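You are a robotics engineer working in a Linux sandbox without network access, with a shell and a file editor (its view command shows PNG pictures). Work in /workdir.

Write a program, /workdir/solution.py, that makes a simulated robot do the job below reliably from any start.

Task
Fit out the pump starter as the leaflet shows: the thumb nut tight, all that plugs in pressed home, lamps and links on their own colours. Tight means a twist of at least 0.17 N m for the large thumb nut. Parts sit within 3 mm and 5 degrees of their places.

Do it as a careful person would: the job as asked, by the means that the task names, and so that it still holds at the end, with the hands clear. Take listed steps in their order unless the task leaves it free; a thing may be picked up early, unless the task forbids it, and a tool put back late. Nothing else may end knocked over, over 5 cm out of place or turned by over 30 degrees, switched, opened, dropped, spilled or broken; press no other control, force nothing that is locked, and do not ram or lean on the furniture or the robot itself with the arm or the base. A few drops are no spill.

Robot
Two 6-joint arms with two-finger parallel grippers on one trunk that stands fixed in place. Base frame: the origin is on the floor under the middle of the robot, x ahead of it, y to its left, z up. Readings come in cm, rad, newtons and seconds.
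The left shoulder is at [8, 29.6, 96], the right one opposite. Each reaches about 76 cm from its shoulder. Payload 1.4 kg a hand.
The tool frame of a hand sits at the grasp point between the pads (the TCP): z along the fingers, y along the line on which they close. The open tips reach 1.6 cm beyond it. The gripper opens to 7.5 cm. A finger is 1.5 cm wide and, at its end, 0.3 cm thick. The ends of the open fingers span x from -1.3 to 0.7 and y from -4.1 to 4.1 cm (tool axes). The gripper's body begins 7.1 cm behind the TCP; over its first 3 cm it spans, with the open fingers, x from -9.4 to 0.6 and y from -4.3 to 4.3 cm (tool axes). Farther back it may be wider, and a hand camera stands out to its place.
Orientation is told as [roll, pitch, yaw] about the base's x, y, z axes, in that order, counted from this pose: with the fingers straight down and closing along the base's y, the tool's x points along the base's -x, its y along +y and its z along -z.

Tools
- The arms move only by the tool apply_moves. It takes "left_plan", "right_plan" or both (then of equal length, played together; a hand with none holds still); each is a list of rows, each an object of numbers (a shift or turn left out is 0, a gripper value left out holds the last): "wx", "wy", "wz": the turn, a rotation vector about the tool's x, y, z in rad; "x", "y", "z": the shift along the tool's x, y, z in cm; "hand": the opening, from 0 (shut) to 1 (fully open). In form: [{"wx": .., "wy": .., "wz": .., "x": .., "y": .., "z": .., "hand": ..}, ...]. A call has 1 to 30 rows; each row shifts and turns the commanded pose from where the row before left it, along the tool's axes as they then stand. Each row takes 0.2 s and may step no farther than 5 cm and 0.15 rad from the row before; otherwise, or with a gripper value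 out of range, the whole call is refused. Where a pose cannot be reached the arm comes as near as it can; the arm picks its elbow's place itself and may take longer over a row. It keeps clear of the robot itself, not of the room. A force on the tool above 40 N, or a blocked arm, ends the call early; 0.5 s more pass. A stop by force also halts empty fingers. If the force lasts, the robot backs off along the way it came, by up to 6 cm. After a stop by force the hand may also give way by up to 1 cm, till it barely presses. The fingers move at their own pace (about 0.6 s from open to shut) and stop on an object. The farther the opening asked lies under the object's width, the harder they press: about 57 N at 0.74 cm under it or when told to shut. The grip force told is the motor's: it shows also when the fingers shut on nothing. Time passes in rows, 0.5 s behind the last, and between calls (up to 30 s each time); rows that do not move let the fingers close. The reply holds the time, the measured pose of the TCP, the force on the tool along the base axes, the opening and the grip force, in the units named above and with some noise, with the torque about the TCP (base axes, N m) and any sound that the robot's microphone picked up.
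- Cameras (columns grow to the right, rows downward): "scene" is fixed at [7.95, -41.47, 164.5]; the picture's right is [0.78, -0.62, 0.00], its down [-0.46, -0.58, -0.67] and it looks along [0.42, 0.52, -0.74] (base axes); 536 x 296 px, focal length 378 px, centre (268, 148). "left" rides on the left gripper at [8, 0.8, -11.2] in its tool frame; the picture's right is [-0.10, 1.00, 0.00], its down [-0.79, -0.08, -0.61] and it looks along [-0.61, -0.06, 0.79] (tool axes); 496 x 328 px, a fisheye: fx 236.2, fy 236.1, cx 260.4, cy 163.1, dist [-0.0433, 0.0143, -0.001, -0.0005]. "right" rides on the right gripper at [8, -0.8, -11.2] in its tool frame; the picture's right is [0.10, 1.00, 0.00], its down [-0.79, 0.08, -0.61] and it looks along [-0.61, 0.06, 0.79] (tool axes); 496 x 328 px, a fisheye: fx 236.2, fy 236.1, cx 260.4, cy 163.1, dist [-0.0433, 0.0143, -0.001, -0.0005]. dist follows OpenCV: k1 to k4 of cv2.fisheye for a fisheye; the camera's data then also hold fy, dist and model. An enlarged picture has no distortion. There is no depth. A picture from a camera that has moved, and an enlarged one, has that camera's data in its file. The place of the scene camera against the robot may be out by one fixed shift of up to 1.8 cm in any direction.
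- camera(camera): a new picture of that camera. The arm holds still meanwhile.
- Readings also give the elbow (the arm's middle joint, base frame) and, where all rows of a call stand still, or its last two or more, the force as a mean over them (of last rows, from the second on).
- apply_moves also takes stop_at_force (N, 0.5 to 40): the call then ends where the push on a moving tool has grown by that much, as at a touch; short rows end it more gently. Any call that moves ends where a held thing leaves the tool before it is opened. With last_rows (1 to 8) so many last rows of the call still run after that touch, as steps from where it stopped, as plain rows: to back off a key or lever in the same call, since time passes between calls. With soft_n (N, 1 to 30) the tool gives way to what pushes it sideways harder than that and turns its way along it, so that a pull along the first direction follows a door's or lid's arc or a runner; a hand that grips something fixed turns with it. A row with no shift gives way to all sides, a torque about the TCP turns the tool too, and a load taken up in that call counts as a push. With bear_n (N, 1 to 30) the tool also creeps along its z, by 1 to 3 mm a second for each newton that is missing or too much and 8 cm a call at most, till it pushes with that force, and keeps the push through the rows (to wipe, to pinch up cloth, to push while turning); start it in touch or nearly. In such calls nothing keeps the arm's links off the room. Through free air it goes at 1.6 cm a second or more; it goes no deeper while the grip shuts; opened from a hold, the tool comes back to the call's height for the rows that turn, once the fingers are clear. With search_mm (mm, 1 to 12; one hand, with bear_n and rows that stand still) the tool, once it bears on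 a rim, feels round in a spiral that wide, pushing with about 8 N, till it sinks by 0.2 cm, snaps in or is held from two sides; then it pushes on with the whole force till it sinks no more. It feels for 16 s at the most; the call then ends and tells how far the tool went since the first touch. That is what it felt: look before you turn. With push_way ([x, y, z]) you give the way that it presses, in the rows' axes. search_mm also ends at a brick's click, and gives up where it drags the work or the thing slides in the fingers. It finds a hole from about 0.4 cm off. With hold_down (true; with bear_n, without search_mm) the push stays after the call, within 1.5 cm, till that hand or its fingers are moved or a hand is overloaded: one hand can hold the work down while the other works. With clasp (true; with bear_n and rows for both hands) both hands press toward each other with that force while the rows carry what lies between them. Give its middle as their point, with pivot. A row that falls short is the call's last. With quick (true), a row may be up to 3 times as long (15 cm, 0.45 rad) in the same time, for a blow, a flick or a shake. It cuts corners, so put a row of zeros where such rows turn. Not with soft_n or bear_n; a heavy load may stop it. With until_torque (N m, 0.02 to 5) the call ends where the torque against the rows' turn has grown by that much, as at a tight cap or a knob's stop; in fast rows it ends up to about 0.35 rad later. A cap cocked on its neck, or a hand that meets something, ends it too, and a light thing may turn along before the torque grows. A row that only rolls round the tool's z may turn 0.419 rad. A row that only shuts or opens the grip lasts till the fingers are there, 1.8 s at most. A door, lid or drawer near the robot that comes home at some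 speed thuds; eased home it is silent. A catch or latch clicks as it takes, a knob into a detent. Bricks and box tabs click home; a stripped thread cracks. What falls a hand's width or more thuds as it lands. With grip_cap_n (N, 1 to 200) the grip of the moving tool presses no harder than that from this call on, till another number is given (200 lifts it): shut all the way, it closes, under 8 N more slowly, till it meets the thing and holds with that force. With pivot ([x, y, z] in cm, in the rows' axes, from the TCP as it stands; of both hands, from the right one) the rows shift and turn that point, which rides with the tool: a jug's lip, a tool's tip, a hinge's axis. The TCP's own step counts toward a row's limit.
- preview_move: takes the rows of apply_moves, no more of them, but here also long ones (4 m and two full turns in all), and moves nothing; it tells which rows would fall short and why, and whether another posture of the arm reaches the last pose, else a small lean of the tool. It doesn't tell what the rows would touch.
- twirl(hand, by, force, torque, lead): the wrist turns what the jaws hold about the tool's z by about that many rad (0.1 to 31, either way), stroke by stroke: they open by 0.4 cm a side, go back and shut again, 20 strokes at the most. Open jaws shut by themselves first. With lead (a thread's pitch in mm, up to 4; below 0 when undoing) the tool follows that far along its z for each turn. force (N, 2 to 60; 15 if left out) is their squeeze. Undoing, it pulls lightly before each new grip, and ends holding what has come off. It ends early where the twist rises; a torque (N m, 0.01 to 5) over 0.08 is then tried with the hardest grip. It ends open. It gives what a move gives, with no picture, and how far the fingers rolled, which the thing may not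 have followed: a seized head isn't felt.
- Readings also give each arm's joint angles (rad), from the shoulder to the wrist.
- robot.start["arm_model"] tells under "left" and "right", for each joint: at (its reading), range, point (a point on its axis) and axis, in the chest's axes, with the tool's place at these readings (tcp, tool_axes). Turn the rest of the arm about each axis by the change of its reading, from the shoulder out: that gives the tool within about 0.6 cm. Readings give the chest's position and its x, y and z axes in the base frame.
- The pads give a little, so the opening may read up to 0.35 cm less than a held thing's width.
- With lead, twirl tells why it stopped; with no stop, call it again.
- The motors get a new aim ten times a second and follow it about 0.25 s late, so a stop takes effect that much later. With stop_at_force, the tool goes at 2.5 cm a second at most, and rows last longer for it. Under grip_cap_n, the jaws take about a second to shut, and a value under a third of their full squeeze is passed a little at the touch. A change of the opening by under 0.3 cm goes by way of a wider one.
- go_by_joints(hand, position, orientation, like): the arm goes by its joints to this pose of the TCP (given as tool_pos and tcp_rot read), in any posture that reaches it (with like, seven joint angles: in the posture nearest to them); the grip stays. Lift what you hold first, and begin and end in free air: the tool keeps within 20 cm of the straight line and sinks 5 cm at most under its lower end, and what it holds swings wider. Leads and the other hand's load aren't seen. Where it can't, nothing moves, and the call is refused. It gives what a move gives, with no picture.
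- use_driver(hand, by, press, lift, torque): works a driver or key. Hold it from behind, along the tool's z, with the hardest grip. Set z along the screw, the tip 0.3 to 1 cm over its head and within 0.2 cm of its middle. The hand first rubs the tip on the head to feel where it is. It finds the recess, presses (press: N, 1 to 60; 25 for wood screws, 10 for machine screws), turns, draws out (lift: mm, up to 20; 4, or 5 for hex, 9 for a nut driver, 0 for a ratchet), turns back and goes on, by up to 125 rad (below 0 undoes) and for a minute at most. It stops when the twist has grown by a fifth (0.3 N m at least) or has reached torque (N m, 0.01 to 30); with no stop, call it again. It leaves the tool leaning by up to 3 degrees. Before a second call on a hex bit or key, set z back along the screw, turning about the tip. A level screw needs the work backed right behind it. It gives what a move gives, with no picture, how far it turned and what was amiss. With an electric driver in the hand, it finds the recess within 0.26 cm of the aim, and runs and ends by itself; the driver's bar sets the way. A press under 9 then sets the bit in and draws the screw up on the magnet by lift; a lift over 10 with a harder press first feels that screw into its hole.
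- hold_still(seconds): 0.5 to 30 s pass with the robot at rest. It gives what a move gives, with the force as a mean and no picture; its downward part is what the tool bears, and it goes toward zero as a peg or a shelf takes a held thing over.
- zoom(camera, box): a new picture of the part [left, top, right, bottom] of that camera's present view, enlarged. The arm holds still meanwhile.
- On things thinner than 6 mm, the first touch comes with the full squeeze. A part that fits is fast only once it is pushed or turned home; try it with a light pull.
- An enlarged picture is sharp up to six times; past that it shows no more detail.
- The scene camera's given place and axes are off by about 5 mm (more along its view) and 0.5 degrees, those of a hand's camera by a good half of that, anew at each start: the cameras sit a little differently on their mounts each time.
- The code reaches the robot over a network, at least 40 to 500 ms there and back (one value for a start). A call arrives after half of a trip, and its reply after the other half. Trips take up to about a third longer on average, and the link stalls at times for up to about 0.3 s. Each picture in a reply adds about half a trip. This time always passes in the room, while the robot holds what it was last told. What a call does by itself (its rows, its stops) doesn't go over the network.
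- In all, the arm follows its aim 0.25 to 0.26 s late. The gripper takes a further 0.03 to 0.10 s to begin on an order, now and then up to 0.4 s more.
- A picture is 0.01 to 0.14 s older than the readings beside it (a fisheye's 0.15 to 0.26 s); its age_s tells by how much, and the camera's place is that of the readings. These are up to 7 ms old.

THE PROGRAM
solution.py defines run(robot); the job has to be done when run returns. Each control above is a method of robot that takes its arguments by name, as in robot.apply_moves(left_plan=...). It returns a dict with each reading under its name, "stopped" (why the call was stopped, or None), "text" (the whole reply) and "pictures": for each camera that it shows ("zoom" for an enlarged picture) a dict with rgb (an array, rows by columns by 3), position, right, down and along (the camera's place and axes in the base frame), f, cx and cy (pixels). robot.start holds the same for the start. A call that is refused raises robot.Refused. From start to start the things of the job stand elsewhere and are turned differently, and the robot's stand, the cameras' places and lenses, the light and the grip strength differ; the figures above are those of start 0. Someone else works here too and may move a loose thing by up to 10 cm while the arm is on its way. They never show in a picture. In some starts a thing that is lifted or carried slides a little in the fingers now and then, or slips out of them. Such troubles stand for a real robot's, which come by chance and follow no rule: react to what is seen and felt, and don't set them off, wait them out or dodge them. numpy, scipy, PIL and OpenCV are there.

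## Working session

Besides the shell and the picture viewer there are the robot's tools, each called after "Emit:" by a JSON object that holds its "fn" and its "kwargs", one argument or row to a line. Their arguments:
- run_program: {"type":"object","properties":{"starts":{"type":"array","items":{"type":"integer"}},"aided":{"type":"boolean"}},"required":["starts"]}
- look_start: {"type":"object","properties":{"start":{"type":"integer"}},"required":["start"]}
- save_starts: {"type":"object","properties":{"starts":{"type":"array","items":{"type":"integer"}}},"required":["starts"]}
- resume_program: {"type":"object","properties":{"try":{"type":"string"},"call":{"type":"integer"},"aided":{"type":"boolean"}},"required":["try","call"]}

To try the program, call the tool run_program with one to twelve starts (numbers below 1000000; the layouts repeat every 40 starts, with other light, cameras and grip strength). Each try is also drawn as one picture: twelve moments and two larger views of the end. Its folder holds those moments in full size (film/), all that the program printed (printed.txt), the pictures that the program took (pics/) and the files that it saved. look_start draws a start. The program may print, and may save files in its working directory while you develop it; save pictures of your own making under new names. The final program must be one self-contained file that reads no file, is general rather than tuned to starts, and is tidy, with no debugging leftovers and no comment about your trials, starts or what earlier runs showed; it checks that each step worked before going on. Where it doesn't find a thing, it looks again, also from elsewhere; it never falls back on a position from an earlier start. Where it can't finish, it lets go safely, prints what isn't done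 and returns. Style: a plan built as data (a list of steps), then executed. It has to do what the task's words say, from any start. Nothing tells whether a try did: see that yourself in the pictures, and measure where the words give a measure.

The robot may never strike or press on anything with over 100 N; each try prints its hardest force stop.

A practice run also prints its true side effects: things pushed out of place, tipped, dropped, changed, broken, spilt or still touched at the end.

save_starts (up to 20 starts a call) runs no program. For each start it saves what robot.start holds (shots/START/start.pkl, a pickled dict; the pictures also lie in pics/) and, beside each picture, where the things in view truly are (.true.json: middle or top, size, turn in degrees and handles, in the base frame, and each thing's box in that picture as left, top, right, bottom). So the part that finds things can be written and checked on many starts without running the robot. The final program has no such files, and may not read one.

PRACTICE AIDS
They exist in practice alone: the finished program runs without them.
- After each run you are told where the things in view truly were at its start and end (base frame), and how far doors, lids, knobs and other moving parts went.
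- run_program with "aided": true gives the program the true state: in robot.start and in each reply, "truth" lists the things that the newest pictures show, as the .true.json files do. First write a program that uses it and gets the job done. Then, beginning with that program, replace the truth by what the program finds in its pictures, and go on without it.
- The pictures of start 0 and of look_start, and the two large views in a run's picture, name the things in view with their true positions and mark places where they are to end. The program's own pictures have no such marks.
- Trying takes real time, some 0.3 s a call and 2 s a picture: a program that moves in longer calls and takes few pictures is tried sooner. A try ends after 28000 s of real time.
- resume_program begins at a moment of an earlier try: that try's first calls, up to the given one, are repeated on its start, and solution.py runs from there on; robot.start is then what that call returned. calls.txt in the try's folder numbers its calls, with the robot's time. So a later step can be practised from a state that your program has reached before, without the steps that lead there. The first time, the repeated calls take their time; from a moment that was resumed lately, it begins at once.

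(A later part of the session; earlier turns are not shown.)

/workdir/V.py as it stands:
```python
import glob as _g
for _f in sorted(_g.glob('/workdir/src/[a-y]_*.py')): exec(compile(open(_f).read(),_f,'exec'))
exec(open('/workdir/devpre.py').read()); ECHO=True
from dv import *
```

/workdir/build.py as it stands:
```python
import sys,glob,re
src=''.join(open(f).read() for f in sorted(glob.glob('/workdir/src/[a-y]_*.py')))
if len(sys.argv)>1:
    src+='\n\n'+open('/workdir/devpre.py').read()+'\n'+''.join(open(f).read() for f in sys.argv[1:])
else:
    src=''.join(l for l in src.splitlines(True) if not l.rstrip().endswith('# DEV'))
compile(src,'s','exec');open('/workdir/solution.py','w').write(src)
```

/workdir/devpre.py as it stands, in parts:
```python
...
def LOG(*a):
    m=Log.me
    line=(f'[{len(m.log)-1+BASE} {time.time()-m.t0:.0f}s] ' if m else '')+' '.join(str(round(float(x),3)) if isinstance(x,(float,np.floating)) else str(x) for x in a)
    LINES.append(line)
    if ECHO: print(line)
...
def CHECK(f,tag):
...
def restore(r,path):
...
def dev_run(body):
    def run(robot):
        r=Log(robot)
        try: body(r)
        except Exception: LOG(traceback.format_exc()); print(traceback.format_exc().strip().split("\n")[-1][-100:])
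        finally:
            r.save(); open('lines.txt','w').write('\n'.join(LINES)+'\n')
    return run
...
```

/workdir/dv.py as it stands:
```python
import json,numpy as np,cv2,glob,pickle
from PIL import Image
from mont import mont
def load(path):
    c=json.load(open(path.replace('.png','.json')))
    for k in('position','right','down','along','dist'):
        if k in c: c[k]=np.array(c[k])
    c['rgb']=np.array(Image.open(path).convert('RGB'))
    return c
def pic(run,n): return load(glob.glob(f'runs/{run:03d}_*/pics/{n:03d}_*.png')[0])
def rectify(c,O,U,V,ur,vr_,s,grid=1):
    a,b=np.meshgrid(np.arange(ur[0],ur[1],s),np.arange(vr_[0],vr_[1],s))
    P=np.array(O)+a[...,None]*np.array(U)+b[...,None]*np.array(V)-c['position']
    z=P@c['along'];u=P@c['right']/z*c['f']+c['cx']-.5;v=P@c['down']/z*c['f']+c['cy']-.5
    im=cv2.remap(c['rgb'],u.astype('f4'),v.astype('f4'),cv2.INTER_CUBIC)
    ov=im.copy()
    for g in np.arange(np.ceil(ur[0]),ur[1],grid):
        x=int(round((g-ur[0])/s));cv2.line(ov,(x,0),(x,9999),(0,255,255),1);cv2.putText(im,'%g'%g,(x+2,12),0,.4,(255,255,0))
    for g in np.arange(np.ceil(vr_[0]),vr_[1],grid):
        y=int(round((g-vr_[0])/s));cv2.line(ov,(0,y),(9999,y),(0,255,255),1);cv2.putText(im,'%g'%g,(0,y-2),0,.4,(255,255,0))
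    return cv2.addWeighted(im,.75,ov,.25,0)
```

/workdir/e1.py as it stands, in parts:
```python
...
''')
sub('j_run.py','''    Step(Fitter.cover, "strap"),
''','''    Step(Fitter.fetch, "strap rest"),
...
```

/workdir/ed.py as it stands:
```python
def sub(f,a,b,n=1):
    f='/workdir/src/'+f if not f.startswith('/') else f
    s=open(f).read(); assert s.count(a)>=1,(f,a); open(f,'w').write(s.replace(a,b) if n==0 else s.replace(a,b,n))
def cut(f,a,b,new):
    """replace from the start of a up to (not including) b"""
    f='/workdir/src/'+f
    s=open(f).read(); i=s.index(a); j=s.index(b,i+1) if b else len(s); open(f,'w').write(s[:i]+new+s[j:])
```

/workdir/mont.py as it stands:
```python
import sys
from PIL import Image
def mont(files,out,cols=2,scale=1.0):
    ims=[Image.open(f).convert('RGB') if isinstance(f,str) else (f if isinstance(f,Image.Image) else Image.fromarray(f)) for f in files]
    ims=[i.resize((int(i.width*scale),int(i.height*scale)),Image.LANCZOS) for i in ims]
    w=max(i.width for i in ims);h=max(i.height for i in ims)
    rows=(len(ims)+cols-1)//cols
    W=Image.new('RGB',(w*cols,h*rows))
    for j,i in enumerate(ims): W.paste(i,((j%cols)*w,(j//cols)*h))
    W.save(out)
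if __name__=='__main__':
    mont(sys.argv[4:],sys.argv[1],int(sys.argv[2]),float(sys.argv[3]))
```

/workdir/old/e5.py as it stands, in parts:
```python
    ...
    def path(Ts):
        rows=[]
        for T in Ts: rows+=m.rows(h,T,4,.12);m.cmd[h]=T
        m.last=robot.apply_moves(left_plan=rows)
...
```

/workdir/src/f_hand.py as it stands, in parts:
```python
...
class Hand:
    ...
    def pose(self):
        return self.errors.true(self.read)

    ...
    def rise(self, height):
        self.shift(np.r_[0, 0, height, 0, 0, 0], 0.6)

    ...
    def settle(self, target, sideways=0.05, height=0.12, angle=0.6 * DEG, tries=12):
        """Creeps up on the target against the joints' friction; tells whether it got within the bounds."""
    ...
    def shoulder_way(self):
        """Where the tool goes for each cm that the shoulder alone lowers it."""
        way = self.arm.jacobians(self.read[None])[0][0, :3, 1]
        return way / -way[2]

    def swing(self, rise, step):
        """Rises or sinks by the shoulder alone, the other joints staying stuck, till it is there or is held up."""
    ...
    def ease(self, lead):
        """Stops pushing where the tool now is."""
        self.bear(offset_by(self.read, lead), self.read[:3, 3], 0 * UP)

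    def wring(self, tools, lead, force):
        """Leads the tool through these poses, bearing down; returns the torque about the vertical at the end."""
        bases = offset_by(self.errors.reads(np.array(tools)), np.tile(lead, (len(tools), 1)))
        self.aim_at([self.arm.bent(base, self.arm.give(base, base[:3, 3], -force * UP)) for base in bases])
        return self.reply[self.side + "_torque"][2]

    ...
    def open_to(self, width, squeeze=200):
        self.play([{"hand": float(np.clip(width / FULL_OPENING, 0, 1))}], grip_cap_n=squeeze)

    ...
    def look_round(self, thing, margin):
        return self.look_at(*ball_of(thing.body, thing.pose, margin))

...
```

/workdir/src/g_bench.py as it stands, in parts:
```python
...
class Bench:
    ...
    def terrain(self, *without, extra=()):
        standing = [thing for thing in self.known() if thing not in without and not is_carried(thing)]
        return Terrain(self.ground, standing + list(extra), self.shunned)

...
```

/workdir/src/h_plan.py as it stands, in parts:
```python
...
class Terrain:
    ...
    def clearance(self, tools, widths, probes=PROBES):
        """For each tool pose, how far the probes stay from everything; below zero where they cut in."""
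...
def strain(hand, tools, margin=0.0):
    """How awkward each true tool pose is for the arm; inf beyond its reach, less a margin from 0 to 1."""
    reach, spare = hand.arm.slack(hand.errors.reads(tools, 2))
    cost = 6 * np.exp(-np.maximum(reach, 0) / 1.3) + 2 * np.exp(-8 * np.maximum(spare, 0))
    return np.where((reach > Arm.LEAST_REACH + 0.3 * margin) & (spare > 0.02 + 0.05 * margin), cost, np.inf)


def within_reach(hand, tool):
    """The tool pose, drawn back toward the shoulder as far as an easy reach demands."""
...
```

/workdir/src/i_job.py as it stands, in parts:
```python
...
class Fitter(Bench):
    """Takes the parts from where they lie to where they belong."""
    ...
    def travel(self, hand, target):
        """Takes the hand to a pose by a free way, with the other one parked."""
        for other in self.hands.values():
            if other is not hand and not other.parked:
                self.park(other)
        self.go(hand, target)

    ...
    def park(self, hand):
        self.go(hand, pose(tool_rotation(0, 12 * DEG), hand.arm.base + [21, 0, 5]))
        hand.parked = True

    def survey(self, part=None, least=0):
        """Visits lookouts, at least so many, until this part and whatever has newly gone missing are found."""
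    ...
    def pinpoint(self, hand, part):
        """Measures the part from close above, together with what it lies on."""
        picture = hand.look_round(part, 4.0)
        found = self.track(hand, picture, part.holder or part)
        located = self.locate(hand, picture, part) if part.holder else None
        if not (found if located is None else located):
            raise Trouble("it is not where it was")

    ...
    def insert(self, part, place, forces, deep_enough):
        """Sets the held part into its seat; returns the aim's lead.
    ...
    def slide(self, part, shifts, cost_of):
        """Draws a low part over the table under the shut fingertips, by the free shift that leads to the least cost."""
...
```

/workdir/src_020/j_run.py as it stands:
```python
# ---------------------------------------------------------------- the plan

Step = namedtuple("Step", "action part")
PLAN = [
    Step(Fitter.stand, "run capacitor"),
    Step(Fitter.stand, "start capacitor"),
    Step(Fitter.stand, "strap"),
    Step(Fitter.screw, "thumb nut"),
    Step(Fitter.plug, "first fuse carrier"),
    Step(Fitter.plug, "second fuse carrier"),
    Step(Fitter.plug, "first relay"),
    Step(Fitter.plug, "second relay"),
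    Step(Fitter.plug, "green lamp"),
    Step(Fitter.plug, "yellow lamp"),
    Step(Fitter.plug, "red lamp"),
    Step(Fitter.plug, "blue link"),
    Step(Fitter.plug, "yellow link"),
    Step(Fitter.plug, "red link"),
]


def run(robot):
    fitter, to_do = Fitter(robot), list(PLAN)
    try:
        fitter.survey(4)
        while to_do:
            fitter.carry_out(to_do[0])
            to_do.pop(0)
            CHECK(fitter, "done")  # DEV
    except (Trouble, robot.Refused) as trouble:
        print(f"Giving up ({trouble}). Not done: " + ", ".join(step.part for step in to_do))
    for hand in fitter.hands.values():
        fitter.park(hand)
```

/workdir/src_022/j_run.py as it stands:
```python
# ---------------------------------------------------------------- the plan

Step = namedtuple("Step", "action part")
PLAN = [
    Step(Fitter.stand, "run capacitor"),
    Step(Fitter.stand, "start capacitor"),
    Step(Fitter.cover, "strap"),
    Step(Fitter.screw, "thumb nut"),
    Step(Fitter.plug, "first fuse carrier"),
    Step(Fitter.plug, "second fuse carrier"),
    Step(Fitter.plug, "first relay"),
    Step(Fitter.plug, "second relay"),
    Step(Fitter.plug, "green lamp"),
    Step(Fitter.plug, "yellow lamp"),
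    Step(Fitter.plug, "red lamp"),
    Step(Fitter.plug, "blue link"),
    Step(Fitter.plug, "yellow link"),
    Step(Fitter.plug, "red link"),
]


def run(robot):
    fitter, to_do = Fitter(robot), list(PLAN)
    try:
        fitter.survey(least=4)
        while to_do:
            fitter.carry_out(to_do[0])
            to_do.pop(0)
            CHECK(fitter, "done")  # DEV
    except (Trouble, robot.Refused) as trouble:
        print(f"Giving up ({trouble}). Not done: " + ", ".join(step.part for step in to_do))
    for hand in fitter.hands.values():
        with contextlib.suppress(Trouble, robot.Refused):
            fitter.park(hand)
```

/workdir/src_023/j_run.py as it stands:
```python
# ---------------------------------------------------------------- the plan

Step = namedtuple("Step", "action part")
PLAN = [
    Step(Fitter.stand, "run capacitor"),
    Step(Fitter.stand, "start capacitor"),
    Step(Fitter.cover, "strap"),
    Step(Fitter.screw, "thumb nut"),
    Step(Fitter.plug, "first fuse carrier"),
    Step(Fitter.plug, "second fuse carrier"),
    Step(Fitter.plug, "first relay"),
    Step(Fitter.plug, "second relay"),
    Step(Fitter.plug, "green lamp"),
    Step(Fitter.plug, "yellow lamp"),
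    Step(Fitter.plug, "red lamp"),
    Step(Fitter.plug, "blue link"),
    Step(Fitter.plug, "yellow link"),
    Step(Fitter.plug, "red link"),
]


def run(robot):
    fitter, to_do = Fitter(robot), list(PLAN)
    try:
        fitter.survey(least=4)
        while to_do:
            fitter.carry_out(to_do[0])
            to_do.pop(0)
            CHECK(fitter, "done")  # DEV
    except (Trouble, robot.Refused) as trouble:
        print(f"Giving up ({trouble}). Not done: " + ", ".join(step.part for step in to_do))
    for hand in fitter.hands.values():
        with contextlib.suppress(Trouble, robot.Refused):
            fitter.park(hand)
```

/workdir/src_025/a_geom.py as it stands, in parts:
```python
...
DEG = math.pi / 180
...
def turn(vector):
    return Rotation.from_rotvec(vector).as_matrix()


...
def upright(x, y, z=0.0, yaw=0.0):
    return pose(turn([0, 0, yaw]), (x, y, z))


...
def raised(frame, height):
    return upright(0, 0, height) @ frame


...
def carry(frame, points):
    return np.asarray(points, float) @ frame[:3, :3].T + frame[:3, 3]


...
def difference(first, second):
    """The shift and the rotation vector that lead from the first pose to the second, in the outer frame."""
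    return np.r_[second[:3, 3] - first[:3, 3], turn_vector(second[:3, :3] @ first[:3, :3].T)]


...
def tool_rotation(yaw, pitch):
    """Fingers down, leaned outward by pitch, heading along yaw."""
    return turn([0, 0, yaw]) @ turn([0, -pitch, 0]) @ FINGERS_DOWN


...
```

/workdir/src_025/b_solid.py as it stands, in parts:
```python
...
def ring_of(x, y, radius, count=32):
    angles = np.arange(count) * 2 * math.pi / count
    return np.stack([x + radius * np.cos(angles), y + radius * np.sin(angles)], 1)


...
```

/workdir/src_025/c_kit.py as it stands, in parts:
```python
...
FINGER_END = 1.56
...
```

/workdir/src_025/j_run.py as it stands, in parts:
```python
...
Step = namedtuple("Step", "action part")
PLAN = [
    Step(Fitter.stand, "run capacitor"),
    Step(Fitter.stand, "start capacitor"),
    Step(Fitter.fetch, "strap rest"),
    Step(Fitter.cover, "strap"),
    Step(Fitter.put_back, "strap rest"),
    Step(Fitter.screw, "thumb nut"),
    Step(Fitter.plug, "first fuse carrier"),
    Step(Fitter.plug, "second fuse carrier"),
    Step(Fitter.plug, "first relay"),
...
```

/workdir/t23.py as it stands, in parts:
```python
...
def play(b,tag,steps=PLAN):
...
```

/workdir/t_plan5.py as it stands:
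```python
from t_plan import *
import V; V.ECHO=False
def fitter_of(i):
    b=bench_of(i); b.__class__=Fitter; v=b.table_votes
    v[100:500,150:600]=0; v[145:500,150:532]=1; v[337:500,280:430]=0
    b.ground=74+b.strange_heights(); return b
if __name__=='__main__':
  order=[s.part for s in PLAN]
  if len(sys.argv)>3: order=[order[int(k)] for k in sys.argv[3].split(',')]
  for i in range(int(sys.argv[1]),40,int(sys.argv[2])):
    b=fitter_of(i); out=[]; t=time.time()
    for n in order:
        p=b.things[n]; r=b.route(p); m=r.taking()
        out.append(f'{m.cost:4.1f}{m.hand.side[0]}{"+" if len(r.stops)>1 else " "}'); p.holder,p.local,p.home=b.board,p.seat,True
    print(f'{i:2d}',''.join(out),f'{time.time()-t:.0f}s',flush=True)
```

```bash
cd /workdir && export OMP_NUM_THREADS=1 && cat o1.txt o2.txt | cut -c1-110 | tail -22; cat > t29.py <<'E'
from t23 import *
P=list(PLAN[:6]); P[4],P[5]=P[5],P[4]
for i in eval(sys.argv[1]): play(fitter_of(i),f'{i:2d}',P)
E
pkill -f t23.py; (python t29.py "[29,25,33,39,7,14]" > o1.txt 2>&1 &); python t29.py "[4,6,16,22,24,38]"; sleep 20; cat o1.txt
```

```text
20 cap 8.1l>5.0r cap 1.5l res 10.4r str 7.7l res 1.7r nut 5.7r>3.4l stroke 1.5/10 car 2.7l car 3.3l rel 0.6l r
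21 cap 7.6l>5.1r cap 1.6l res 10.1r str 7.7l res 1.8r nut 6.0r>3.5l stroke 1.5/10 car 2.7l car 3.7l rel 0.6l r
22 cap 6.8l>5.0r cap 1.6l res 10.5r str 8.2l res 1.3r nut 6.0l stroke 1.5/10 car 2.7l car 3.7l rel 0.6l rel 0.
23 cap 7.2l>5.0r cap 1.9l res 10.5r str 7.7l res 1.8r nut 6.2r>3.4l stroke 1.5/10 car 2.7l car 3.2l rel 0.6l r
24 cap 7.3l>5.0r cap 1.7l res 12.0r str 7.7l res 2.8r nut 7.2r>3.5l stroke 1.5/10 car 2.7l car 3.2l rel 0.7l r
25 cap 7.5l>5.1r cap 2.3l res 10.6r str 7.8l res 0.9r nut 12.4r>3.5l stroke 1.5/10 car 2.7l car 3.2l rel 0.6l 
26 cap 7.2l>5.0r cap 1.5l res 12.0r str 8.5l res 1.5r nut 3.5l stroke 1.5/10 car 2.7l car 4.8l rel 0.6l rel 0.
27 cap 8.5l>5.0r cap 1.5l res 11.9r str 7.7l res 3.4r nut 5.7r>3.5l stroke 1.5/10 car 2.7l car 3.3l rel 0.7l r
28 cap 5.9r cap 2.9l res 11.2r str 7.9l res 1.4r nut 6.0r>3.4l stroke 1.5/10 car 2.7l car 3.2l rel 0.6l rel 0.
29 cap 7.5l>5.0r cap 2.6l res 11.2r str 7.7l res 2.3r [thumb nut: no grasp leads to its place] stroke 1.5/10 c
30 cap 7.7l>5.0r cap 1.6l res 11.3r str 7.7l res 2.2r nut 4.5l stroke 1.5/10 car 2.7l car 4.0l rel 0.6l rel 0.
31 cap 7.4l>5.0r cap 2.0l res 9.9r str 7.7l res 1.1r nut 5.7r>3.4l stroke 1.5/10 car 2.7l car 3.2l rel 0.6l re
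32 cap 7.3l>5.0r cap 1.5l res 10.8r str 7.7l res 1.7r nut 3.8l stroke 1.5/10 car 2.7l car 3.2l rel 0.7l rel 0.
33 cap 7.4l>5.0r cap 2.1l res 11.7r str 7.7l res 2.1r nut 8.7r>3.5l stroke 1.5/10 car 2.7l car 3.7l rel 0.7l r
37 cap 7.5l>5.0r cap 1.6l [strap rest: no grasp leads to its place] [strap: no grasp leads to its place] nut 3
29 cap 7.5l>5.0r cap 2.6l res 11.2r str 7.7l res 2.3r [thumb nut: no grasp leads to its place] stroke 1.5/10 c
39 cap 8.2l>5.0r cap 1.5l res 10.4r str 7.7l res 1.8r nut 9.0r>3.4l stroke 1.5/10 car 2.7l car 3.2l rel 0.6l r
38 cap 7.0l>5.0r cap 1.5l res 10.8r str 7.6l res 1.2r nut 8.3r>3.4l stroke 1.5/10 car 2.7l car 3.2l rel 0.7l r
36 cap 7.1l>5.0r cap 1.5l res 10.8r str 7.7l res 2.0r nut 6.0r>3.5l stroke 1.5/10 car 2.7l car 3.7l rel 0.7l r
35 cap 7.8l>5.0r cap 1.6l res 11.1r str 7.7l res 1.4r nut 5.5l stroke 1.5/10 car 2.7l car 3.2l rel 0.7l rel 0.
34 cap 7.4l>5.0r cap 1.7l res 10.5r str 7.7l res 2.7r nut 6.2r>3.4l stroke 1.5/10 car 2.7l car 3.2l rel 0.6l r
 4 cap 7.4l>5.0r cap 1.5l res 10.7r str 8.2l nut 7.4r>3.5l stroke 1.5/10 res 1.4r 29s
 6 cap 7.1l>5.0r cap 1.6l res 10.0r str 7.7l nut 7.4r>3.4l stroke 1.5/10 res 1.2r 32s
16 cap 7.7l>5.0r cap 1.5l res 11.4r str 7.6l nut 8.9r>3.4l stroke 1.5/10 res 1.7r 33s
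22 cap 6.8l>5.0r cap 1.6l res 10.5r str 8.2l nut 6.0l stroke 1.5/10 res 1.3r 26s
24 cap 7.3l>5.0r cap 1.7l res 12.0r str 7.7l nut 7.2r>3.5l stroke 1.5/10 res 2.8r 29s
38 cap 7.0l>5.0r cap 1.5l res 10.8r str 7.6l nut 8.4r>3.4l stroke 1.5/10 res 1.2r 33s
Traceback (most recent call last):
  File "/workdir/t29.py", line 3, in <module>
    for i in eval(sys.argv[1]): play(fitter_of(i),f'{i:2d}',P)
                                ~~~~^^^^^^^^^^^^^^^^^^^^^^^^^^
  File "/workdir/t23.py", line 19, in play
    with contextlib.suppress(Stop_): fn(p)
                                     ~~^^^
  File "/workdir/src/i_job.py", line 418, in make_way
    self.slide(part, ring_of(0, 0, 5, 24), lambda place: norm(shoulders - place[:2, 3], axis=1).min())
    ~~~~~~~~~~^^^^^^^^^^^^^^^^^^^^^^^^^^^^^^^^^^^^^^^^^^^^^^^^^^^^^^^^^^^^^^^^^^^^^^^^^^^^^^^^^^^^^^^^
  File "/workdir/src/i_job.py", line 387, in slide
    self.travel(hand, within_reach(hand, raised(tool, 4.0)))
    ~~~~~~~~~~~^^^^^^^^^^^^^^^^^^^^^^^^^^^^^^^^^^^^^^^^^^^^^
  File "/workdir/src/i_job.py", line 34, in travel
    self.park(other)
    ~~~~~~~~~^^^^^^^
  File "/workdir/src/i_job.py", line 45, in park
    self.go(hand, pose(tool_rotation(0, 12 * DEG), hand.arm.base + [21, 0, 5]))
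    ~~~~~~~^^^^^^^^^^^^^^^^^^^^^^^^^^^^^^^^^^^^^^^^^^^^^^^^^^^^^^^^^^^^^^^^^^^^
  File "/workdir/src/i_job.py", line 41, in go
    if hand.follow(find_path(hand, self.terrain(), target, probes, any(map(self.riders, held)))):
       ~~~~~~~~~~~^^^^^^^^^^^^^^^^^^^^^^^^^^^^^^^^^^^^^^^^^^^^^^^^^^^^^^^^^^^^^^^^^^^^^^^^^^^^^^
  File "/workdir/src/f_hand.py", line 78, in follow
    return self.aim_at(offset_by(self.errors.reads(np.array(tools)), np.linspace(lead, 0 * lead, len(tools))))
           ~~~~~~~~~~~^^^^^^^^^^^^^^^^^^^^^^^^^^^^^^^^^^^^^^^^^^^^^^^^^^^^^^^^^^^^^^^^^^^^^^^^^^^^^^^^^^^^^^^^
  File "/workdir/src/f_hand.py", line 62, in aim_at
    return self.play([row_of(six_of(inv(pair[0]) @ pair[1])) for pair in zip([self.aim, *aims], aims)], **options)
           ~~~~~~~~~^^^^^^^^^^^^^^^^^^^^^^^^^^^^^^^^^^^^^^^^^^^^^^^^^^^^^^^^^^^^^^^^^^^^^^^^^^^^^^^^^^^^^^^^^^^^^^
  File "/workdir/src/f_hand.py", line 51, in play
    self.note(self.robot.apply_moves(**{self.side + "_plan": rows[first:first + 30]}, **options))
              ^^^^^^^^^^^^^^^^^^^^^^
AttributeError: 'Fake' object has no attribute 'apply_moves'
```

```bash
cd /workdir && export OMP_NUM_THREADS=1 && python - <<'E'
from ed import *
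sub('j_run.py','''    Step(Fitter.put_back, "strap rest"),
    Step(Fitter.screw, "thumb nut"),
''','''    Step(Fitter.screw, "thumb nut"),
    Step(Fitter.put_back, "strap rest"),
''')
E
cat > x3.py <<'E'
def body(r):
    f=Fitter(r); f.survey(least=4)
    rest,nut=f.things['strap rest'],f.things['thumb nut']
    p=rest if rest.pose[0,3]>76 else nut
    sh=np.array([h.arm.base[:2] for h in f.hands.values()])
    for k in range(2):
        before=p.pose; CHECK(f,'before')
        f.slide(p, ring_of(0,0,5 if k==0 else 4,24), lambda place: norm(sh-place[:2,3],axis=1).min())
        f.survey(p)
        print(p.name,'moved',difference(before,p.pose).round(2))
        CHECK(f,'done')
    for h in f.hands.values(): f.park(h)
run=dev_run(body)
E
python build.py x3.py
```

```text
(no output)
```

Emit:
{"fn": "run_program", "kwargs": {
  "starts": [37,29,77,69]
}}

```text
start 37: the program ran to its end; ended at 163 s after 65 calls; force stops 0; side effects: none; picture: runs/027_start37/film.png
truly, at the start (base frame, cm): start capacitor middle [65.0, 33.7, 77.6], turned -88.0 degrees; run capacitor middle [66.1, 25.7, 77.6], turned -98.0 degrees; capacitor strap middle [78.5, -12.7, 76.0], turned -83.0 degrees; fuse carrier middle [56.6, 35.5, 76.5], turned -90.0 degrees; plug-in relay middle [48.8, 35.5, 76.7], turned -90.0 degrees; fuse carrier middle [56.6, 29.9, 76.5], turned -90.0 degrees; plug-in relay middle [48.8, 29.9, 76.7], turned -90.0 degrees; red pilot lamp middle [51.6, -17.7, 76.3], turned -95.0 degrees; red link plug middle [45.2, -21.8, 76.2], turned -95.0 degrees; yellow pilot lamp middle [51.2, -22.1, 76.3], turned -95.0 degrees; yellow link plug middle [46.0, -12.6, 76.2], turned -95.0 degrees; green pilot lamp middle [51.9, -13.3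, 76.3], turned -95.0 degrees; blue link plug middle [45.6, -17.2, 76.2], turned -95.0 degrees; large thumb nut middle [46.6, -6.4, 74.7], turned -122.0 degrees; lamp block middle [48.6, -17.5, 74.7], turned -95.0 degrees; fuse block middle [53.0, 32.7, 74.7], turned -90.0 degrees
truly, at the end (base frame, cm): start capacitor middle [65.0, 33.7, 77.6], turned -88.0 degrees; run capacitor middle [66.1, 25.7, 77.6], turned -98.0 degrees; capacitor strap middle [78.4, -12.8, 76.0], turned -82.0 degrees; fuse carrier middle [56.6, 35.5, 76.5], turned -90.0 degrees; plug-in relay middle [48.8, 35.5, 76.7], turned -90.0 degrees; fuse carrier middle [56.6, 29.9, 76.5], turned -90.0 degrees; plug-in relay middle [48.8, 29.9, 76.7], turned -90.0 degrees; red pilot lamp middle [51.6, -17.7, 76.3], turned -95.0 degrees; red link plug middle [45.2, -21.8, 76.2], turned -95.0 degrees; yellow pilot lamp middle [51.2, -22.1, 76.3], turned -95.0 degrees; yellow link plug middle [46.0, -12.6, 76.2], turned -95.0 degrees; green pilot lamp middle [51.9, -13.3, 76.3], turned -95.0 degrees; blue link plug middle [45.6, -17.2, 76.2], turned -95.0 degrees; large thumb nut middle [46.6, -6.4, 74.7], turned -122.0 degrees; brown mailer left front ear middle [41.8, -39.5, 74.1], turned to -0.0 degrees (shut 90.0, open 0.0); brown mailer left inner wall middle [50.5, -31.6, 74.1], turned to 0.0 degrees (shut 90.0, open 0.0)
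truly, parts that move: brown mailer left front ear turns from 90 (shut) to 0 (open) degrees: -0 at the start, -0 to -0 on the way, -0 at the end; brown mailer left inner wall turns from 90 (shut) to 0 (open) degrees: 0 at the start, 0 to 0 on the way, 0 at the end; brown mailer left lid wing turns from 90 (shut) to 0 (open) degrees: 0 at the start, 0 to 0 on the way, 0 at the end
strap rest moved [-0.45 -0.21  0.    0.    0.   -0.01]
strap rest moved [ 0.13 -0.2   0.    0.    0.    0.02]

start 29: the program ran to its end; ended at 125 s after 65 calls; force stops 0; side effects: none; picture: runs/027_start29/film.png
truly, at the start (base frame, cm): start capacitor middle [72.1, 28.7, 77.6], turned -96.0 degrees; run capacitor middle [65.8, 26.7, 77.6], turned -71.0 degrees; capacitor strap middle [67.1, -10.9, 76.0], turned -93.0 degrees; fuse carrier middle [54.8, 33.1, 76.5], turned -73.0 degrees; plug-in relay middle [47.4, 30.8, 76.7], turned -73.0 degrees; fuse carrier middle [56.5, 27.7, 76.5], turned -73.0 degrees; plug-in relay middle [49.0, 25.4, 76.7], turned -73.0 degrees; red pilot lamp middle [48.3, -9.8, 76.3], turned -65.0 degrees; red link plug middle [44.9, -16.6, 76.2], turned -65.0 degrees; yellow pilot lamp middle [50.2, -13.8, 76.3], turned -65.0 degrees; yellow link plug middle [40.9, -8.3, 76.2], turned -65.0 degrees; green pilot lamp middle [46.4, -5.9, 76.3], turned -65.0 degrees; blue link plug middle [42.9, -12.4, 76.2], turned -65.0 degrees; large thumb nut middle [70.3, -2.5, 74.7], turned -91.0 degrees; lamp block middle [45.6, -11.1, 74.7], turned -65.0 degrees; fuse block middle [52.2, 29.3, 74.7], turned -73.0 degrees
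truly, at the end (base frame, cm): start capacitor middle [72.1, 28.7, 77.6], turned -96.0 degrees; run capacitor middle [65.8, 26.7, 77.6], turned -71.0 degrees; capacitor strap middle [64.2, -11.1, 76.0], turned -73.0 degrees; fuse carrier middle [54.8, 33.1, 76.5], turned -73.0 degrees; plug-in relay middle [47.4, 30.8, 76.7], turned -73.0 degrees; fuse carrier middle [56.5, 27.7, 76.5], turned -73.0 degrees; plug-in relay middle [49.0, 25.4, 76.7], turned -73.0 degrees; red pilot lamp middle [48.3, -9.8, 76.3], turned -65.0 degrees; red link plug middle [44.9, -16.6, 76.2], turned -65.0 degrees; yellow pilot lamp middle [50.2, -13.8, 76.3], turned -65.0 degrees; yellow link plug middle [40.9, -8.3, 76.2], turned -65.0 degrees; green pilot lamp middle [46.4, -5.9, 76.3], turned -65.0 degrees; blue link plug middle [42.9, -12.4, 76.2], turned -65.0 degrees; large thumb nut middle [70.5, -3.4, 75.2], turned -175.0 degrees; brown mailer left front ear middle [41.8, -39.5, 74.1], turned to -0.0 degrees (shut 90.0, open 0.0); brown mailer left inner wall middle [50.5, -31.6, 74.1], turned to 0.0 degrees (shut 90.0, open 0.0)
truly, parts that move: brown mailer left front ear turns from 90 (shut) to 0 (open) degrees: -0 at the start, -0 to -0 on the way, -0 at the end; brown mailer left inner wall turns from 90 (shut) to 0 (open) degrees: 0 at the start, 0 to 0 on the way, 0 at the end
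thumb nut moved [-0.15  0.21  0.    0.    0.    0.01]
thumb nut moved [ 0.64 -2.2   0.    0.    0.    0.01]

start 77: the program ran to its end; ended at 136 s after 66 calls; force stops 0; side effects: none; picture: runs/027_start77/film.png
truly, at the start (base frame, cm): start capacitor middle [65.0, 33.7, 77.6], turned -88.0 degrees; run capacitor middle [66.1, 25.7, 77.6], turned -98.0 degrees; capacitor strap middle [78.5, -12.7, 76.0], turned -83.0 degrees; fuse carrier middle [56.6, 35.5, 76.5], turned -90.0 degrees; plug-in relay middle [48.8, 35.5, 76.7], turned -90.0 degrees; fuse carrier middle [56.6, 29.9, 76.5], turned -90.0 degrees; plug-in relay middle [48.8, 29.9, 76.7], turned -90.0 degrees; red pilot lamp middle [51.6, -17.7, 76.3], turned -95.0 degrees; red link plug middle [45.2, -21.8, 76.2], turned -95.0 degrees; yellow pilot lamp middle [51.2, -22.1, 76.3], turned -95.0 degrees; yellow link plug middle [46.0, -12.6, 76.2], turned -95.0 degrees; green pilot lamp middle [51.9, -13.3, 76.3], turned -95.0 degrees; blue link plug middle [45.6, -17.2, 76.2], turned -95.0 degrees; large thumb nut middle [46.6, -6.4, 74.7], turned -122.0 degrees; fuse block middle [53.0, 32.7, 74.7], turned -90.0 degrees; lamp block middle [48.6, -17.5, 74.7], turned -95.0 degrees
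truly, at the end (base frame, cm): start capacitor middle [65.0, 33.7, 77.6], turned -88.0 degrees; run capacitor middle [66.1, 25.7, 77.6], turned -98.0 degrees; capacitor strap middle [78.6, -12.8, 76.0], turned -81.0 degrees; fuse carrier middle [56.6, 35.5, 76.5], turned -90.0 degrees; plug-in relay middle [48.8, 35.5, 76.7], turned -90.0 degrees; fuse carrier middle [56.6, 29.9, 76.5], turned -90.0 degrees; plug-in relay middle [48.8, 29.9, 76.7], turned -90.0 degrees; red pilot lamp middle [51.6, -17.7, 76.3], turned -95.0 degrees; red link plug middle [45.2, -21.8, 76.2], turned -95.0 degrees; yellow pilot lamp middle [51.2, -22.1, 76.3], turned -95.0 degrees; yellow link plug middle [46.0, -12.6, 76.2], turned -95.0 degrees; green pilot lamp middle [51.9, -13.3, 76.3], turned -95.0 degrees; blue link plug middle [45.6, -17.2, 76.2], turned -95.0 degrees; large thumb nut middle [46.6, -6.4, 74.7], turned -122.0 degrees; brown mailer left front ear middle [41.8, -39.5, 74.1], turned to -0.0 degrees (shut 90.0, open 0.0); brown mailer left inner wall middle [50.5, -31.6, 74.1], turned to 0.0 degrees (shut 90.0, open 0.0)
truly, parts that move: brown mailer left front ear turns from 90 (shut) to 0 (open) degrees: -0 at the start, -0 to -0 on the way, -0 at the end; brown mailer left inner wall turns from 90 (shut) to 0 (open) degrees: 0 at the start, 0 to 0 on the way, 0 at the end
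strap rest moved [-0.5  -0.38  0.    0.    0.   -0.01]
strap rest moved [ 0.22 -0.04  0.    0.    0.    0.02]

start 69: the program ran to its end; ended at 134 s after 66 calls; force stops 0; side effects: none; picture: runs/027_start69/film.png
truly, at the start (base frame, cm): start capacitor middle [72.1, 28.7, 77.6], turned -96.0 degrees; run capacitor middle [65.8, 26.7, 77.6], turned -71.0 degrees; capacitor strap middle [67.1, -10.9, 76.0], turned -93.0 degrees; fuse carrier middle [54.8, 33.1, 76.5], turned -73.0 degrees; plug-in relay middle [47.4, 30.8, 76.7], turned -73.0 degrees; fuse carrier middle [56.5, 27.7, 76.5], turned -73.0 degrees; plug-in relay middle [49.0, 25.4, 76.7], turned -73.0 degrees; red pilot lamp middle [48.3, -9.8, 76.3], turned -65.0 degrees; red link plug middle [44.9, -16.6, 76.2], turned -65.0 degrees; yellow pilot lamp middle [50.2, -13.8, 76.3], turned -65.0 degrees; yellow link plug middle [40.9, -8.3, 76.2], turned -65.0 degrees; green pilot lamp middle [46.4, -5.9, 76.3], turned -65.0 degrees; blue link plug middle [42.9, -12.4, 76.2], turned -65.0 degrees; large thumb nut middle [70.3, -2.5, 74.7], turned -91.0 degrees; brown mailer left front ear middle [41.8, -39.5, 74.1], turned to -0.0 degrees (shut 90.0, open 0.0); brown mailer front wall middle [41.7, -51.0, 74.1], turned to 0.0 degrees (shut 90.0, open 0.0)
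truly, at the end (base frame, cm): start capacitor middle [72.1, 28.7, 77.6], turned -96.0 degrees; run capacitor middle [65.8, 26.7, 77.6], turned -71.0 degrees; capacitor strap middle [63.1, -11.2, 74.7], turned -89.0 degrees; fuse carrier middle [54.8, 33.1, 76.5], turned -73.0 degrees; plug-in relay middle [47.4, 30.8, 76.7], turned -73.0 degrees; fuse carrier middle [56.5, 27.7, 76.5], turned -73.0 degrees; plug-in relay middle [49.0, 25.4, 76.7], turned -73.0 degrees; red pilot lamp middle [48.3, -9.8, 76.3], turned -65.0 degrees; red link plug middle [44.9, -16.6, 76.2], turned -65.0 degrees; yellow pilot lamp middle [50.2, -13.8, 76.3], turned -65.0 degrees; yellow link plug middle [40.9, -8.3, 76.2], turned -65.0 degrees; green pilot lamp middle [46.4, -5.9, 76.3], turned -65.0 degrees; blue link plug middle [42.9, -12.4, 76.2], turned -65.0 degrees; large thumb nut middle [70.6, -3.0, 75.2], turned 165.0 degrees; brown mailer left front ear middle [41.8, -39.5, 74.1], turned to -0.0 degrees (shut 90.0, open 0.0); brown mailer left inner wall middle [50.5, -31.6, 74.1], turned to 0.0 degrees (shut 90.0, open 0.0)
truly, parts that move: brown mailer left front ear turns from 90 (shut) to 0 (open) degrees: -0 at the start, -0 to -0 on the way, -0 at the end; brown mailer front wall turns from 90 (shut) to 0 (open) degrees: 0 at the start, 0 to 0 on the way, 0 at the end; brown mailer left inner wall turns from 90 (shut) to 0 (open) degrees: 0 at the start, 0 to 0 on the way, 0 at the end
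thumb nut moved [0.02 0.34 0.   0.   0.   0.  ]
thumb nut moved [ 0.39 -2.18  0.    0.    0.    0.01]
```

```bash
cd /workdir && for s in 37 77 29 69; do W=170 ./L 27 $s 'slid|hover|STOP|SAID|track right (strap|thumb)' | tail -n +2 | head -16; echo; done; ls runs/027_start37/fit*.jpg | tail -14; ls runs/027_start29/fit*.jpg | tail -14
```

```text
[22] track right thumb nut .91 20 [-.013 -.248 -.007 .001 -. -.]
[30] track right strap rest .79 52 [.055 -.135 .03 .001 -. .002]
[30] track right thumb nut .95 21 [.053 -.063 .017 .001 -. -.001]
[30] slide strap rest 75.87 right [-4.83 -1.294] [76.831 -13.615 76.718 1.664 1.464 .845] [.859 -.11 -.5]
[34] track right strap rest .9 173 [-.364 -.688 .363 -.009 -.023 -.014]
[39] track right strap rest .84 157 [.026 -.212 .026 -.006 -.011 -.003]
[42] hover [-.043 -.01 .612 .002 -.002 .]
[43] slid [-5.065 -1.274 -1.914 -.013 .03 .002] [4.4 2.2 1.9]
[48] track right strap rest .28 44 [.302 .063 .161 .006 .005 -.026]
[48] track right strap rest .88 114 [4.859 1.341 .052 .002 .002 -.002]
[48] slide strap rest 75.588 right [-3.864 -1.035] [76.425 -14.106 76.817 1.479 1.849 .963] [.799 .18 -.574]
[52] track right strap rest .88 171 [.437 -.238 -.035 -.006 -.028 .001]
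[56] track right strap rest .9 165 [-.092 -.03 -.015 -.005 -.021 .008]
[57] hover [.021 -.031 .781 .005 .004 -.002]
[58] slid [-4.083 -.968 -1.778 -.012 .013 -.004] [6.67 1.48 .74]
[63] track right strap rest .49 78 [1.501 .628 1.046 -.013 .019 -.003]

[22] track right thumb nut .95 20 [-.016 -.244 -.007 .001 -. -.001]
[30] track right strap rest .8 53 [.042 -.05 .027 -.001 -. .009]
[30] track right thumb nut .91 20 [.057 -.082 .012 .001 -.001 -.]
[30] slide strap rest 76.337 right [-4.83 -1.294] [76.932 -13.713 76.651 1.665 1.462 .844] [.859 -.112 -.5]
[34] track right strap rest .91 177 [-.464 -.871 .326 -.008 -.022 -.012]
[39] track right strap rest .85 159 [-.045 -.265 .049 -.004 -.012 .007]
[42] hover [-.109 -.047 .506 .001 .002 -.004]
[43] slid [-5.195 -1.299 -1.841 -.015 .03 .012] [5. 1.9 .7]
[48] track right strap rest .26 43 [.222 .168 .19 .005 .001 -.025]
[48] track right strap rest .87 117 [5.03 1.295 .044 . .005 -.006]
[48] slide strap rest 75.133 right [-3.864 -1.035] [76.421 -14.022 76.75 1.73 1.516 .789] [.812 -.107 -.574]
[52] track right strap rest .9 178 [.213 .199 .006 . -.021 .015]
[56] track right strap rest .89 172 [.033 -.212 -.02 -.003 -.016 -.004]
[58] hover [-.01 .107 .632 .001 -.001 .002]
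[59] slid [-4.233 -1.095 -1.848 -.007 .028 .005] [5.85 1.75 .95]
[64] track right strap rest .33 55 [.686 .686 .291 -.002 .003 -.007]

[30] track right strap rest .84 64 [.062 -.048 .03 -.002 -.002 .002]
[30] slide thumb nut 72.467 right [1.294 -4.83] [68.803 -3.51 76.228 1.669 1.746 .814] [.765 .034 -.643]
[34] track right thumb nut .89 94 [.241 -.661 .568 -.008 -.009 .003]
[40] track right thumb nut .91 94 [.062 -.284 .037 -.004 . .007]
[42] hover [-.092 -.044 .544 -.002 .005 -.002]
[43] slid [.599 -3.486 -1.153 -.003 .021 .035] [-3. 1.4 6.2]
[48] track right thumb nut .46 21 [-.638 -.579 -.052 .003 -.001 .001]
[48] track right thumb nut .95 72 [-.693 4.112 -.086 -.004 -.002 -.]
[48] slide thumb nut 72.645 right [1.035 -3.864] [68.603 -3.313 76.228 1.666 1.749 .816] [.765 .037 -.643]
[52] track right thumb nut .91 94 [-.002 .318 .092 -.007 -.001 .006]
[56] track right thumb nut .88 87 [-.072 .054 -.007 -.005 .002 .006]
[57] hover [-.038 -.054 .766 .002 .001 -.002]
[58] slid [.507 -3.552 -1.66 -.013 .04 .014] [1.5 .8 3.5]
[63] track right thumb nut .72 54 [.176 1.379 -.409 -.001 .009 .002]

[30] track right strap rest .8 61 [.076 -.085 .047 -.002 -.002 .009]
[30] slide thumb nut 72.22 right [1.294 -4.83] [68.803 -3.608 76.179 1.67 1.744 .813] [.765 .033 -.643]
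[34] track right thumb nut .83 90 [.278 -.53 .726 -.009 -.007 -.003]
[40] track right thumb nut .85 92 [.084 -.34 .092 -.004 .003 .004]
[41] hover [-.062 -.069 .596 -.002 .001 -.005]
[42] slid [.536 -3.332 -1.096 .001 .02 .042] [-.2 1.9 6.2]
[47] track right thumb nut .49 24 [-.86 -.916 -.04 .002 -.002 -.002]
[47] track right thumb nut .94 78 [-.451 4.075 -.032 -.004 -.007 .001]
[47] slide thumb nut 72.798 right [1.035 -3.864] [68.803 -3.213 76.179 1.666 1.749 .816] [.765 .037 -.643]
[51] track right thumb nut .84 95 [-.009 .236 .108 -.008 .002 .003]
[56] track right thumb nut .88 89 [-.053 .059 -.015 -.009 .004 .004]
[58] hover [-.121 .049 .519 -.002 .005 -.001]
[59] slid [.179 -3.312 -1.658 -.012 .035 .011] [-3.4 -.1 4.5]
[64] track right thumb nut .59 45 [.301 1.147 -.157 -.007 .002 .001]

runs/027_start37/fit_0026_board.jpg
runs/027_start37/fit_0026_fuse_block.jpg
runs/027_start37/fit_0026_run_capacitor.jpg
runs/027_start37/fit_0026_start_capacitor.jpg
runs/027_start37/fit_0030_board.jpg
runs/027_start37/fit_0030_lamp_block.jpg
runs/027_start37/fit_0030_strap_rest.jpg
runs/027_start37/fit_0030_thumb_nut.jpg
runs/027_start37/fit_0034_strap_rest.jpg
runs/027_start37/fit_0039_strap_rest.jpg
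runs/027_start37/fit_0048_strap_rest.jpg
runs/027_start37/fit_0052_strap_rest.jpg
runs/027_start37/fit_0056_strap_rest.jpg
runs/027_start37/fit_0063_strap_rest.jpg
runs/027_start29/fit_0022_strap_rest.jpg
runs/027_start29/fit_0026_board.jpg
runs/027_start29/fit_0026_fuse_block.jpg
runs/027_start29/fit_0026_run_capacitor.jpg
runs/027_start29/fit_0026_start_capacitor.jpg
runs/027_start29/fit_0030_board.jpg
runs/027_start29/fit_0030_lamp_block.jpg
runs/027_start29/fit_0030_strap_rest.jpg
runs/027_start29/fit_0034_thumb_nut.jpg
runs/027_start29/fit_0040_thumb_nut.jpg
runs/027_start29/fit_0048_thumb_nut.jpg
runs/027_start29/fit_0052_thumb_nut.jpg
runs/027_start29/fit_0056_thumb_nut.jpg
runs/027_start29/fit_0063_thumb_nut.jpg
```

```bash
cd /workdir && python mont.py v/a.png 3 0.6 runs/027_start37/fit_00{34,39,48}_strap_rest.jpg runs/027_start29/fit_00{34,40,48}_thumb_nut.jpg
```

```text
(no output)
```

View /workdir/v/a.png

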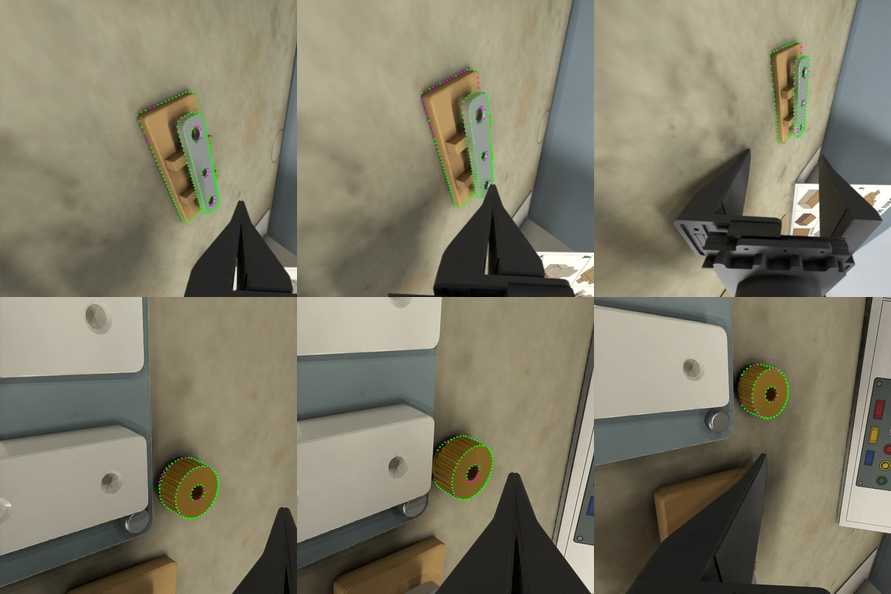

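```bash
cd /workdir && ls runs/027_start37/state* && cat > x3.py <<'E'
def body(r):
    f=restore(r,'/workdir/runs/027_start37/state_0030.pkl')
    p=f.things['strap rest']; hand=f.hands['right']
    def trial(spot,pitch,roll,opening,force):
        s=carry(p.pose,spot); hd=math.atan2(*(s-hand.arm.base)[1::-1])
        R=tool_rotation(hd-15*DEG,pitch*DEG)@turn([0,0,roll*DEG])
        side=np.sign(R[2,1])
        c=np.array([-0.03,side*opening/2,FINGER_END]) if opening else np.array([-0.03,-side*0.3,FINGER_END])
        tool=pose(R,s-R@c); stance=inv(p.pose)@tool
        LOG('TRIAL',spot,pitch,opening,force,strain(hand,tool[None]),f.terrain(p,f.things['strap']).clearance(tool[None],opening))
        f.travel(hand,within_reach(hand,raised(tool,4.0))); hand.open_to(opening,20)
        for h in (2,.6):
            f.pinpoint(hand,p); hand.settle(raised(p.pose@stance,h),.1,.2,2*DEG)
        f.pinpoint(hand,p); tool=p.pose@stance; p0=p.pose
        hand.settle(upright(*(-0.3*hand.shoulder_way()))@tool,.07,.15,1*DEG)
        lead=difference(hand.read,hand.aim); LOG('hover',difference(tool,hand.pose))
        hand.swing(tool[2,3]-0.15-hand.pose[2,3],0.007); LOG('down',difference(tool,hand.pose))
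        hand.wring([tool]*3,lead,force); LOG('pressed',difference(tool,hand.pose),hand.force); hand.look_round(p,1)
        for k in range(1,7):
            hand.wring([upright(-0.25*k,-0.05*k)@tool]*2,lead,force); LOG('step',difference(tool,hand.pose),hand.force)
            if k%3==0: hand.look_round(p,1)
        hand.ease(lead); hand.rise(3); f.pinpoint(hand,p); LOG('MOVED',difference(p0,p.pose))
    trial((-1.5,-1.7,1.7),60,-90 if 0 else 90,0,4)
    trial((-1.7,-1.7,1.7),60,90,1.7,4)
    f.park(hand)
run=dev_run(body)
E
python - <<'E'
import sys; sys.path.insert(0,'/workdir')
from V import *
print((turn([1.668,1.457,.841]).T@tool_rotation(-.13,60*DEG)).round(2), turn([0,0,90*DEG]).T.round(2))
E
python build.py x3.py
```

```text
runs/027_start37/state_0030.pkl
runs/027_start37/state_0048.pkl
runs/027_start37/state_0063.pkl
[[-0.  1.  0.]
 [-1. -0. -0.]
 [-0. -0.  1.]] [[ 0.  1.  0.]
 [-1.  0.  0.]
 [ 0.  0.  1.]]
```

Emit:
{"fn": "resume_program", "kwargs": {
  "try": "027_start37",
  "call": 30
}}

```text
start 37: the program ran to its end; ended at 186 s after 83 calls; force stops 0; side effects: none; picture: runs/028_start37/film.png
truly, at the start (base frame, cm): start capacitor middle [65.0, 33.7, 77.6], turned -88.0 degrees; run capacitor middle [66.1, 25.7, 77.6], turned -98.0 degrees; capacitor strap middle [78.5, -12.7, 76.0], turned -83.0 degrees; fuse carrier middle [56.6, 35.5, 76.5], turned -90.0 degrees; plug-in relay middle [48.8, 35.5, 76.7], turned -90.0 degrees; fuse carrier middle [56.6, 29.9, 76.5], turned -90.0 degrees; plug-in relay middle [48.8, 29.9, 76.7], turned -90.0 degrees; red pilot lamp middle [51.6, -17.7, 76.3], turned -95.0 degrees; red link plug middle [45.2, -21.8, 76.2], turned -95.0 degrees; yellow pilot lamp middle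 [51.2, -22.1, 76.3], turned -95.0 degrees; yellow link plug middle [46.0, -12.6, 76.2], turned -95.0 degrees; green pilot lamp middle [51.9, -13.3, 76.3], turned -95.0 degrees; blue link plug middle [45.6, -17.2, 76.2], turned -95.0 degrees; large thumb nut middle [46.6, -6.4, 74.7], turned -122.0 degrees; lamp block middle [48.6, -17.5, 74.7], turned -95.0 degrees; fuse block middle [53.0, 32.7, 74.7], turned -90.0 degrees
truly, at the end (base frame, cm): start capacitor middle [65.0, 33.7, 77.6], turned -88.0 degrees; run capacitor middle [66.1, 25.7, 77.6], turned -98.0 degrees; capacitor strap middle [77.6, -13.0, 76.0], turned -82.0 degrees; fuse carrier middle [56.6, 35.5, 76.5], turned -90.0 degrees; plug-in relay middle [48.8, 35.5, 76.7], turned -90.0 degrees; fuse carrier middle [56.6, 29.9, 76.5], turned -90.0 degrees; plug-in relay middle [48.8, 29.9, 76.7], turned -90.0 degrees; red pilot lamp middle [51.6, -17.7, 76.3], turned -95.0 degrees; red link plug middle [45.2, -21.8, 76.2], turned -95.0 degrees; yellow pilot lamp middle [51.2, -22.1, 76.3], turned -95.0 degrees; yellow link plug middle [46.0, -12.6, 76.2], turned -95.0 degrees; green pilot lamp middle [51.9, -13.3, 76.3], turned -95.0 degrees; blue link plug middle [45.6, -17.2, 76.2], turned -95.0 degrees; large thumb nut middle [46.6, -6.4, 74.7], turned -122.0 degrees; brown mailer left front ear middle [41.8, -39.5, 74.1], turned to -0.0 degrees (shut 90.0, open 0.0); brown mailer left inner wall middle [50.5, -31.6, 74.1], turned to 0.0 degrees (shut 90.0, open 0.0)
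truly, parts that move: brown mailer left front ear turns from 90 (shut) to 0 (open) degrees: -0 at the start, -0 to -0 on the way, -0 at the end; brown mailer left inner wall turns from 90 (shut) to 0 (open) degrees: 0 at the start, 0 to 0 on the way, 0 at the end; brown mailer left lid wing turns from 90 (shut) to 0 (open) degrees: 0 at the start, 0 to 0 on the way, 0 at the end
```

```bash
cd /workdir && W=150 ./L 28 37 'TRIAL|hover|down|pressed|step|MOVED|STOP' | head -30; ls runs/028_start37/pics | tail -16 | tr '\n' ' '
```

```text
[30] TRIAL (-1.5, -1.7, 1.7) 60 0 4 [.824] [.409]
[45] hover [.097 -.013 .417 .001 -. -.005]
[49] down [.139 -.081 -.127 .001 -.009 -.005]
[50] pressed [.068 -.092 -.376 -.001 -.008 -.002] [.98 .33 3.53]
[53] step [.043 -.072 -.379 .003 -.018 -.] [5.8 1. 2.]
[54] step [-.187 -.118 -.395 .003 -.018 -.] [4.7 1.4 2.2]
[55] step [-.456 -.165 -.362 .003 -.022 -.] [5.1 2.3 2.8]
[58] step [-.728 -.202 -.388 .003 -.018 -.] [3.8 2.1 1.5]
[59] step [-.967 -.269 -.395 .003 -.019 -.] [4.2 1.2 2.5]
[60] step [-1.206 -.324 -.382 .003 -.02 .002] [4.8 .4 2.]
[66] MOVED [-.907 -.334 . . . -.049]
[66] TRIAL (-1.7, -1.7, 1.7) 60 1.7 4 [.195] [-.587]
[90] hover [.048 -.03 .137 -.001 .005 -.001]
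[95] down [.082 -.008 -.188 .002 -.006 -.001]
[96] pressed [.019 .05 -.297 -. -.003 .001] [2.03 .23 3.75]
[99] step [-.041 .03 -.292 .004 -.018 .001] [3.9 .5 1.3]
[100] step [-.248 -.026 -.281 .004 -.02 .001] [5.9 1.6 1.4]
[101] step [-.467 -.113 -.3 .002 -.018 .001] [5.4 1.5 1.7]
[104] step [-.716 -.16 -.298 .002 -.018 .001] [6.2 1.6 1.]
[105] step [-.983 -.179 -.257 .004 -.02 .001] [8.9 2. -.5]
[106] step [-1.141 -.273 -.297 .004 -.02 .001] [6. 1. 1.8]
[112] MOVED [.372 -.136 . . . .011]
083_zoom.json 083_zoom.png 088_zoom.json 088_zoom.png 094_zoom.json 094_zoom.png 097_zoom.json 097_zoom.png 120_zoom.json 120_zoom.png 126_zoom.json 126_zoom.png 132_zoom.json 132_zoom.png 136_zoom.json 136_zoom.png 
```

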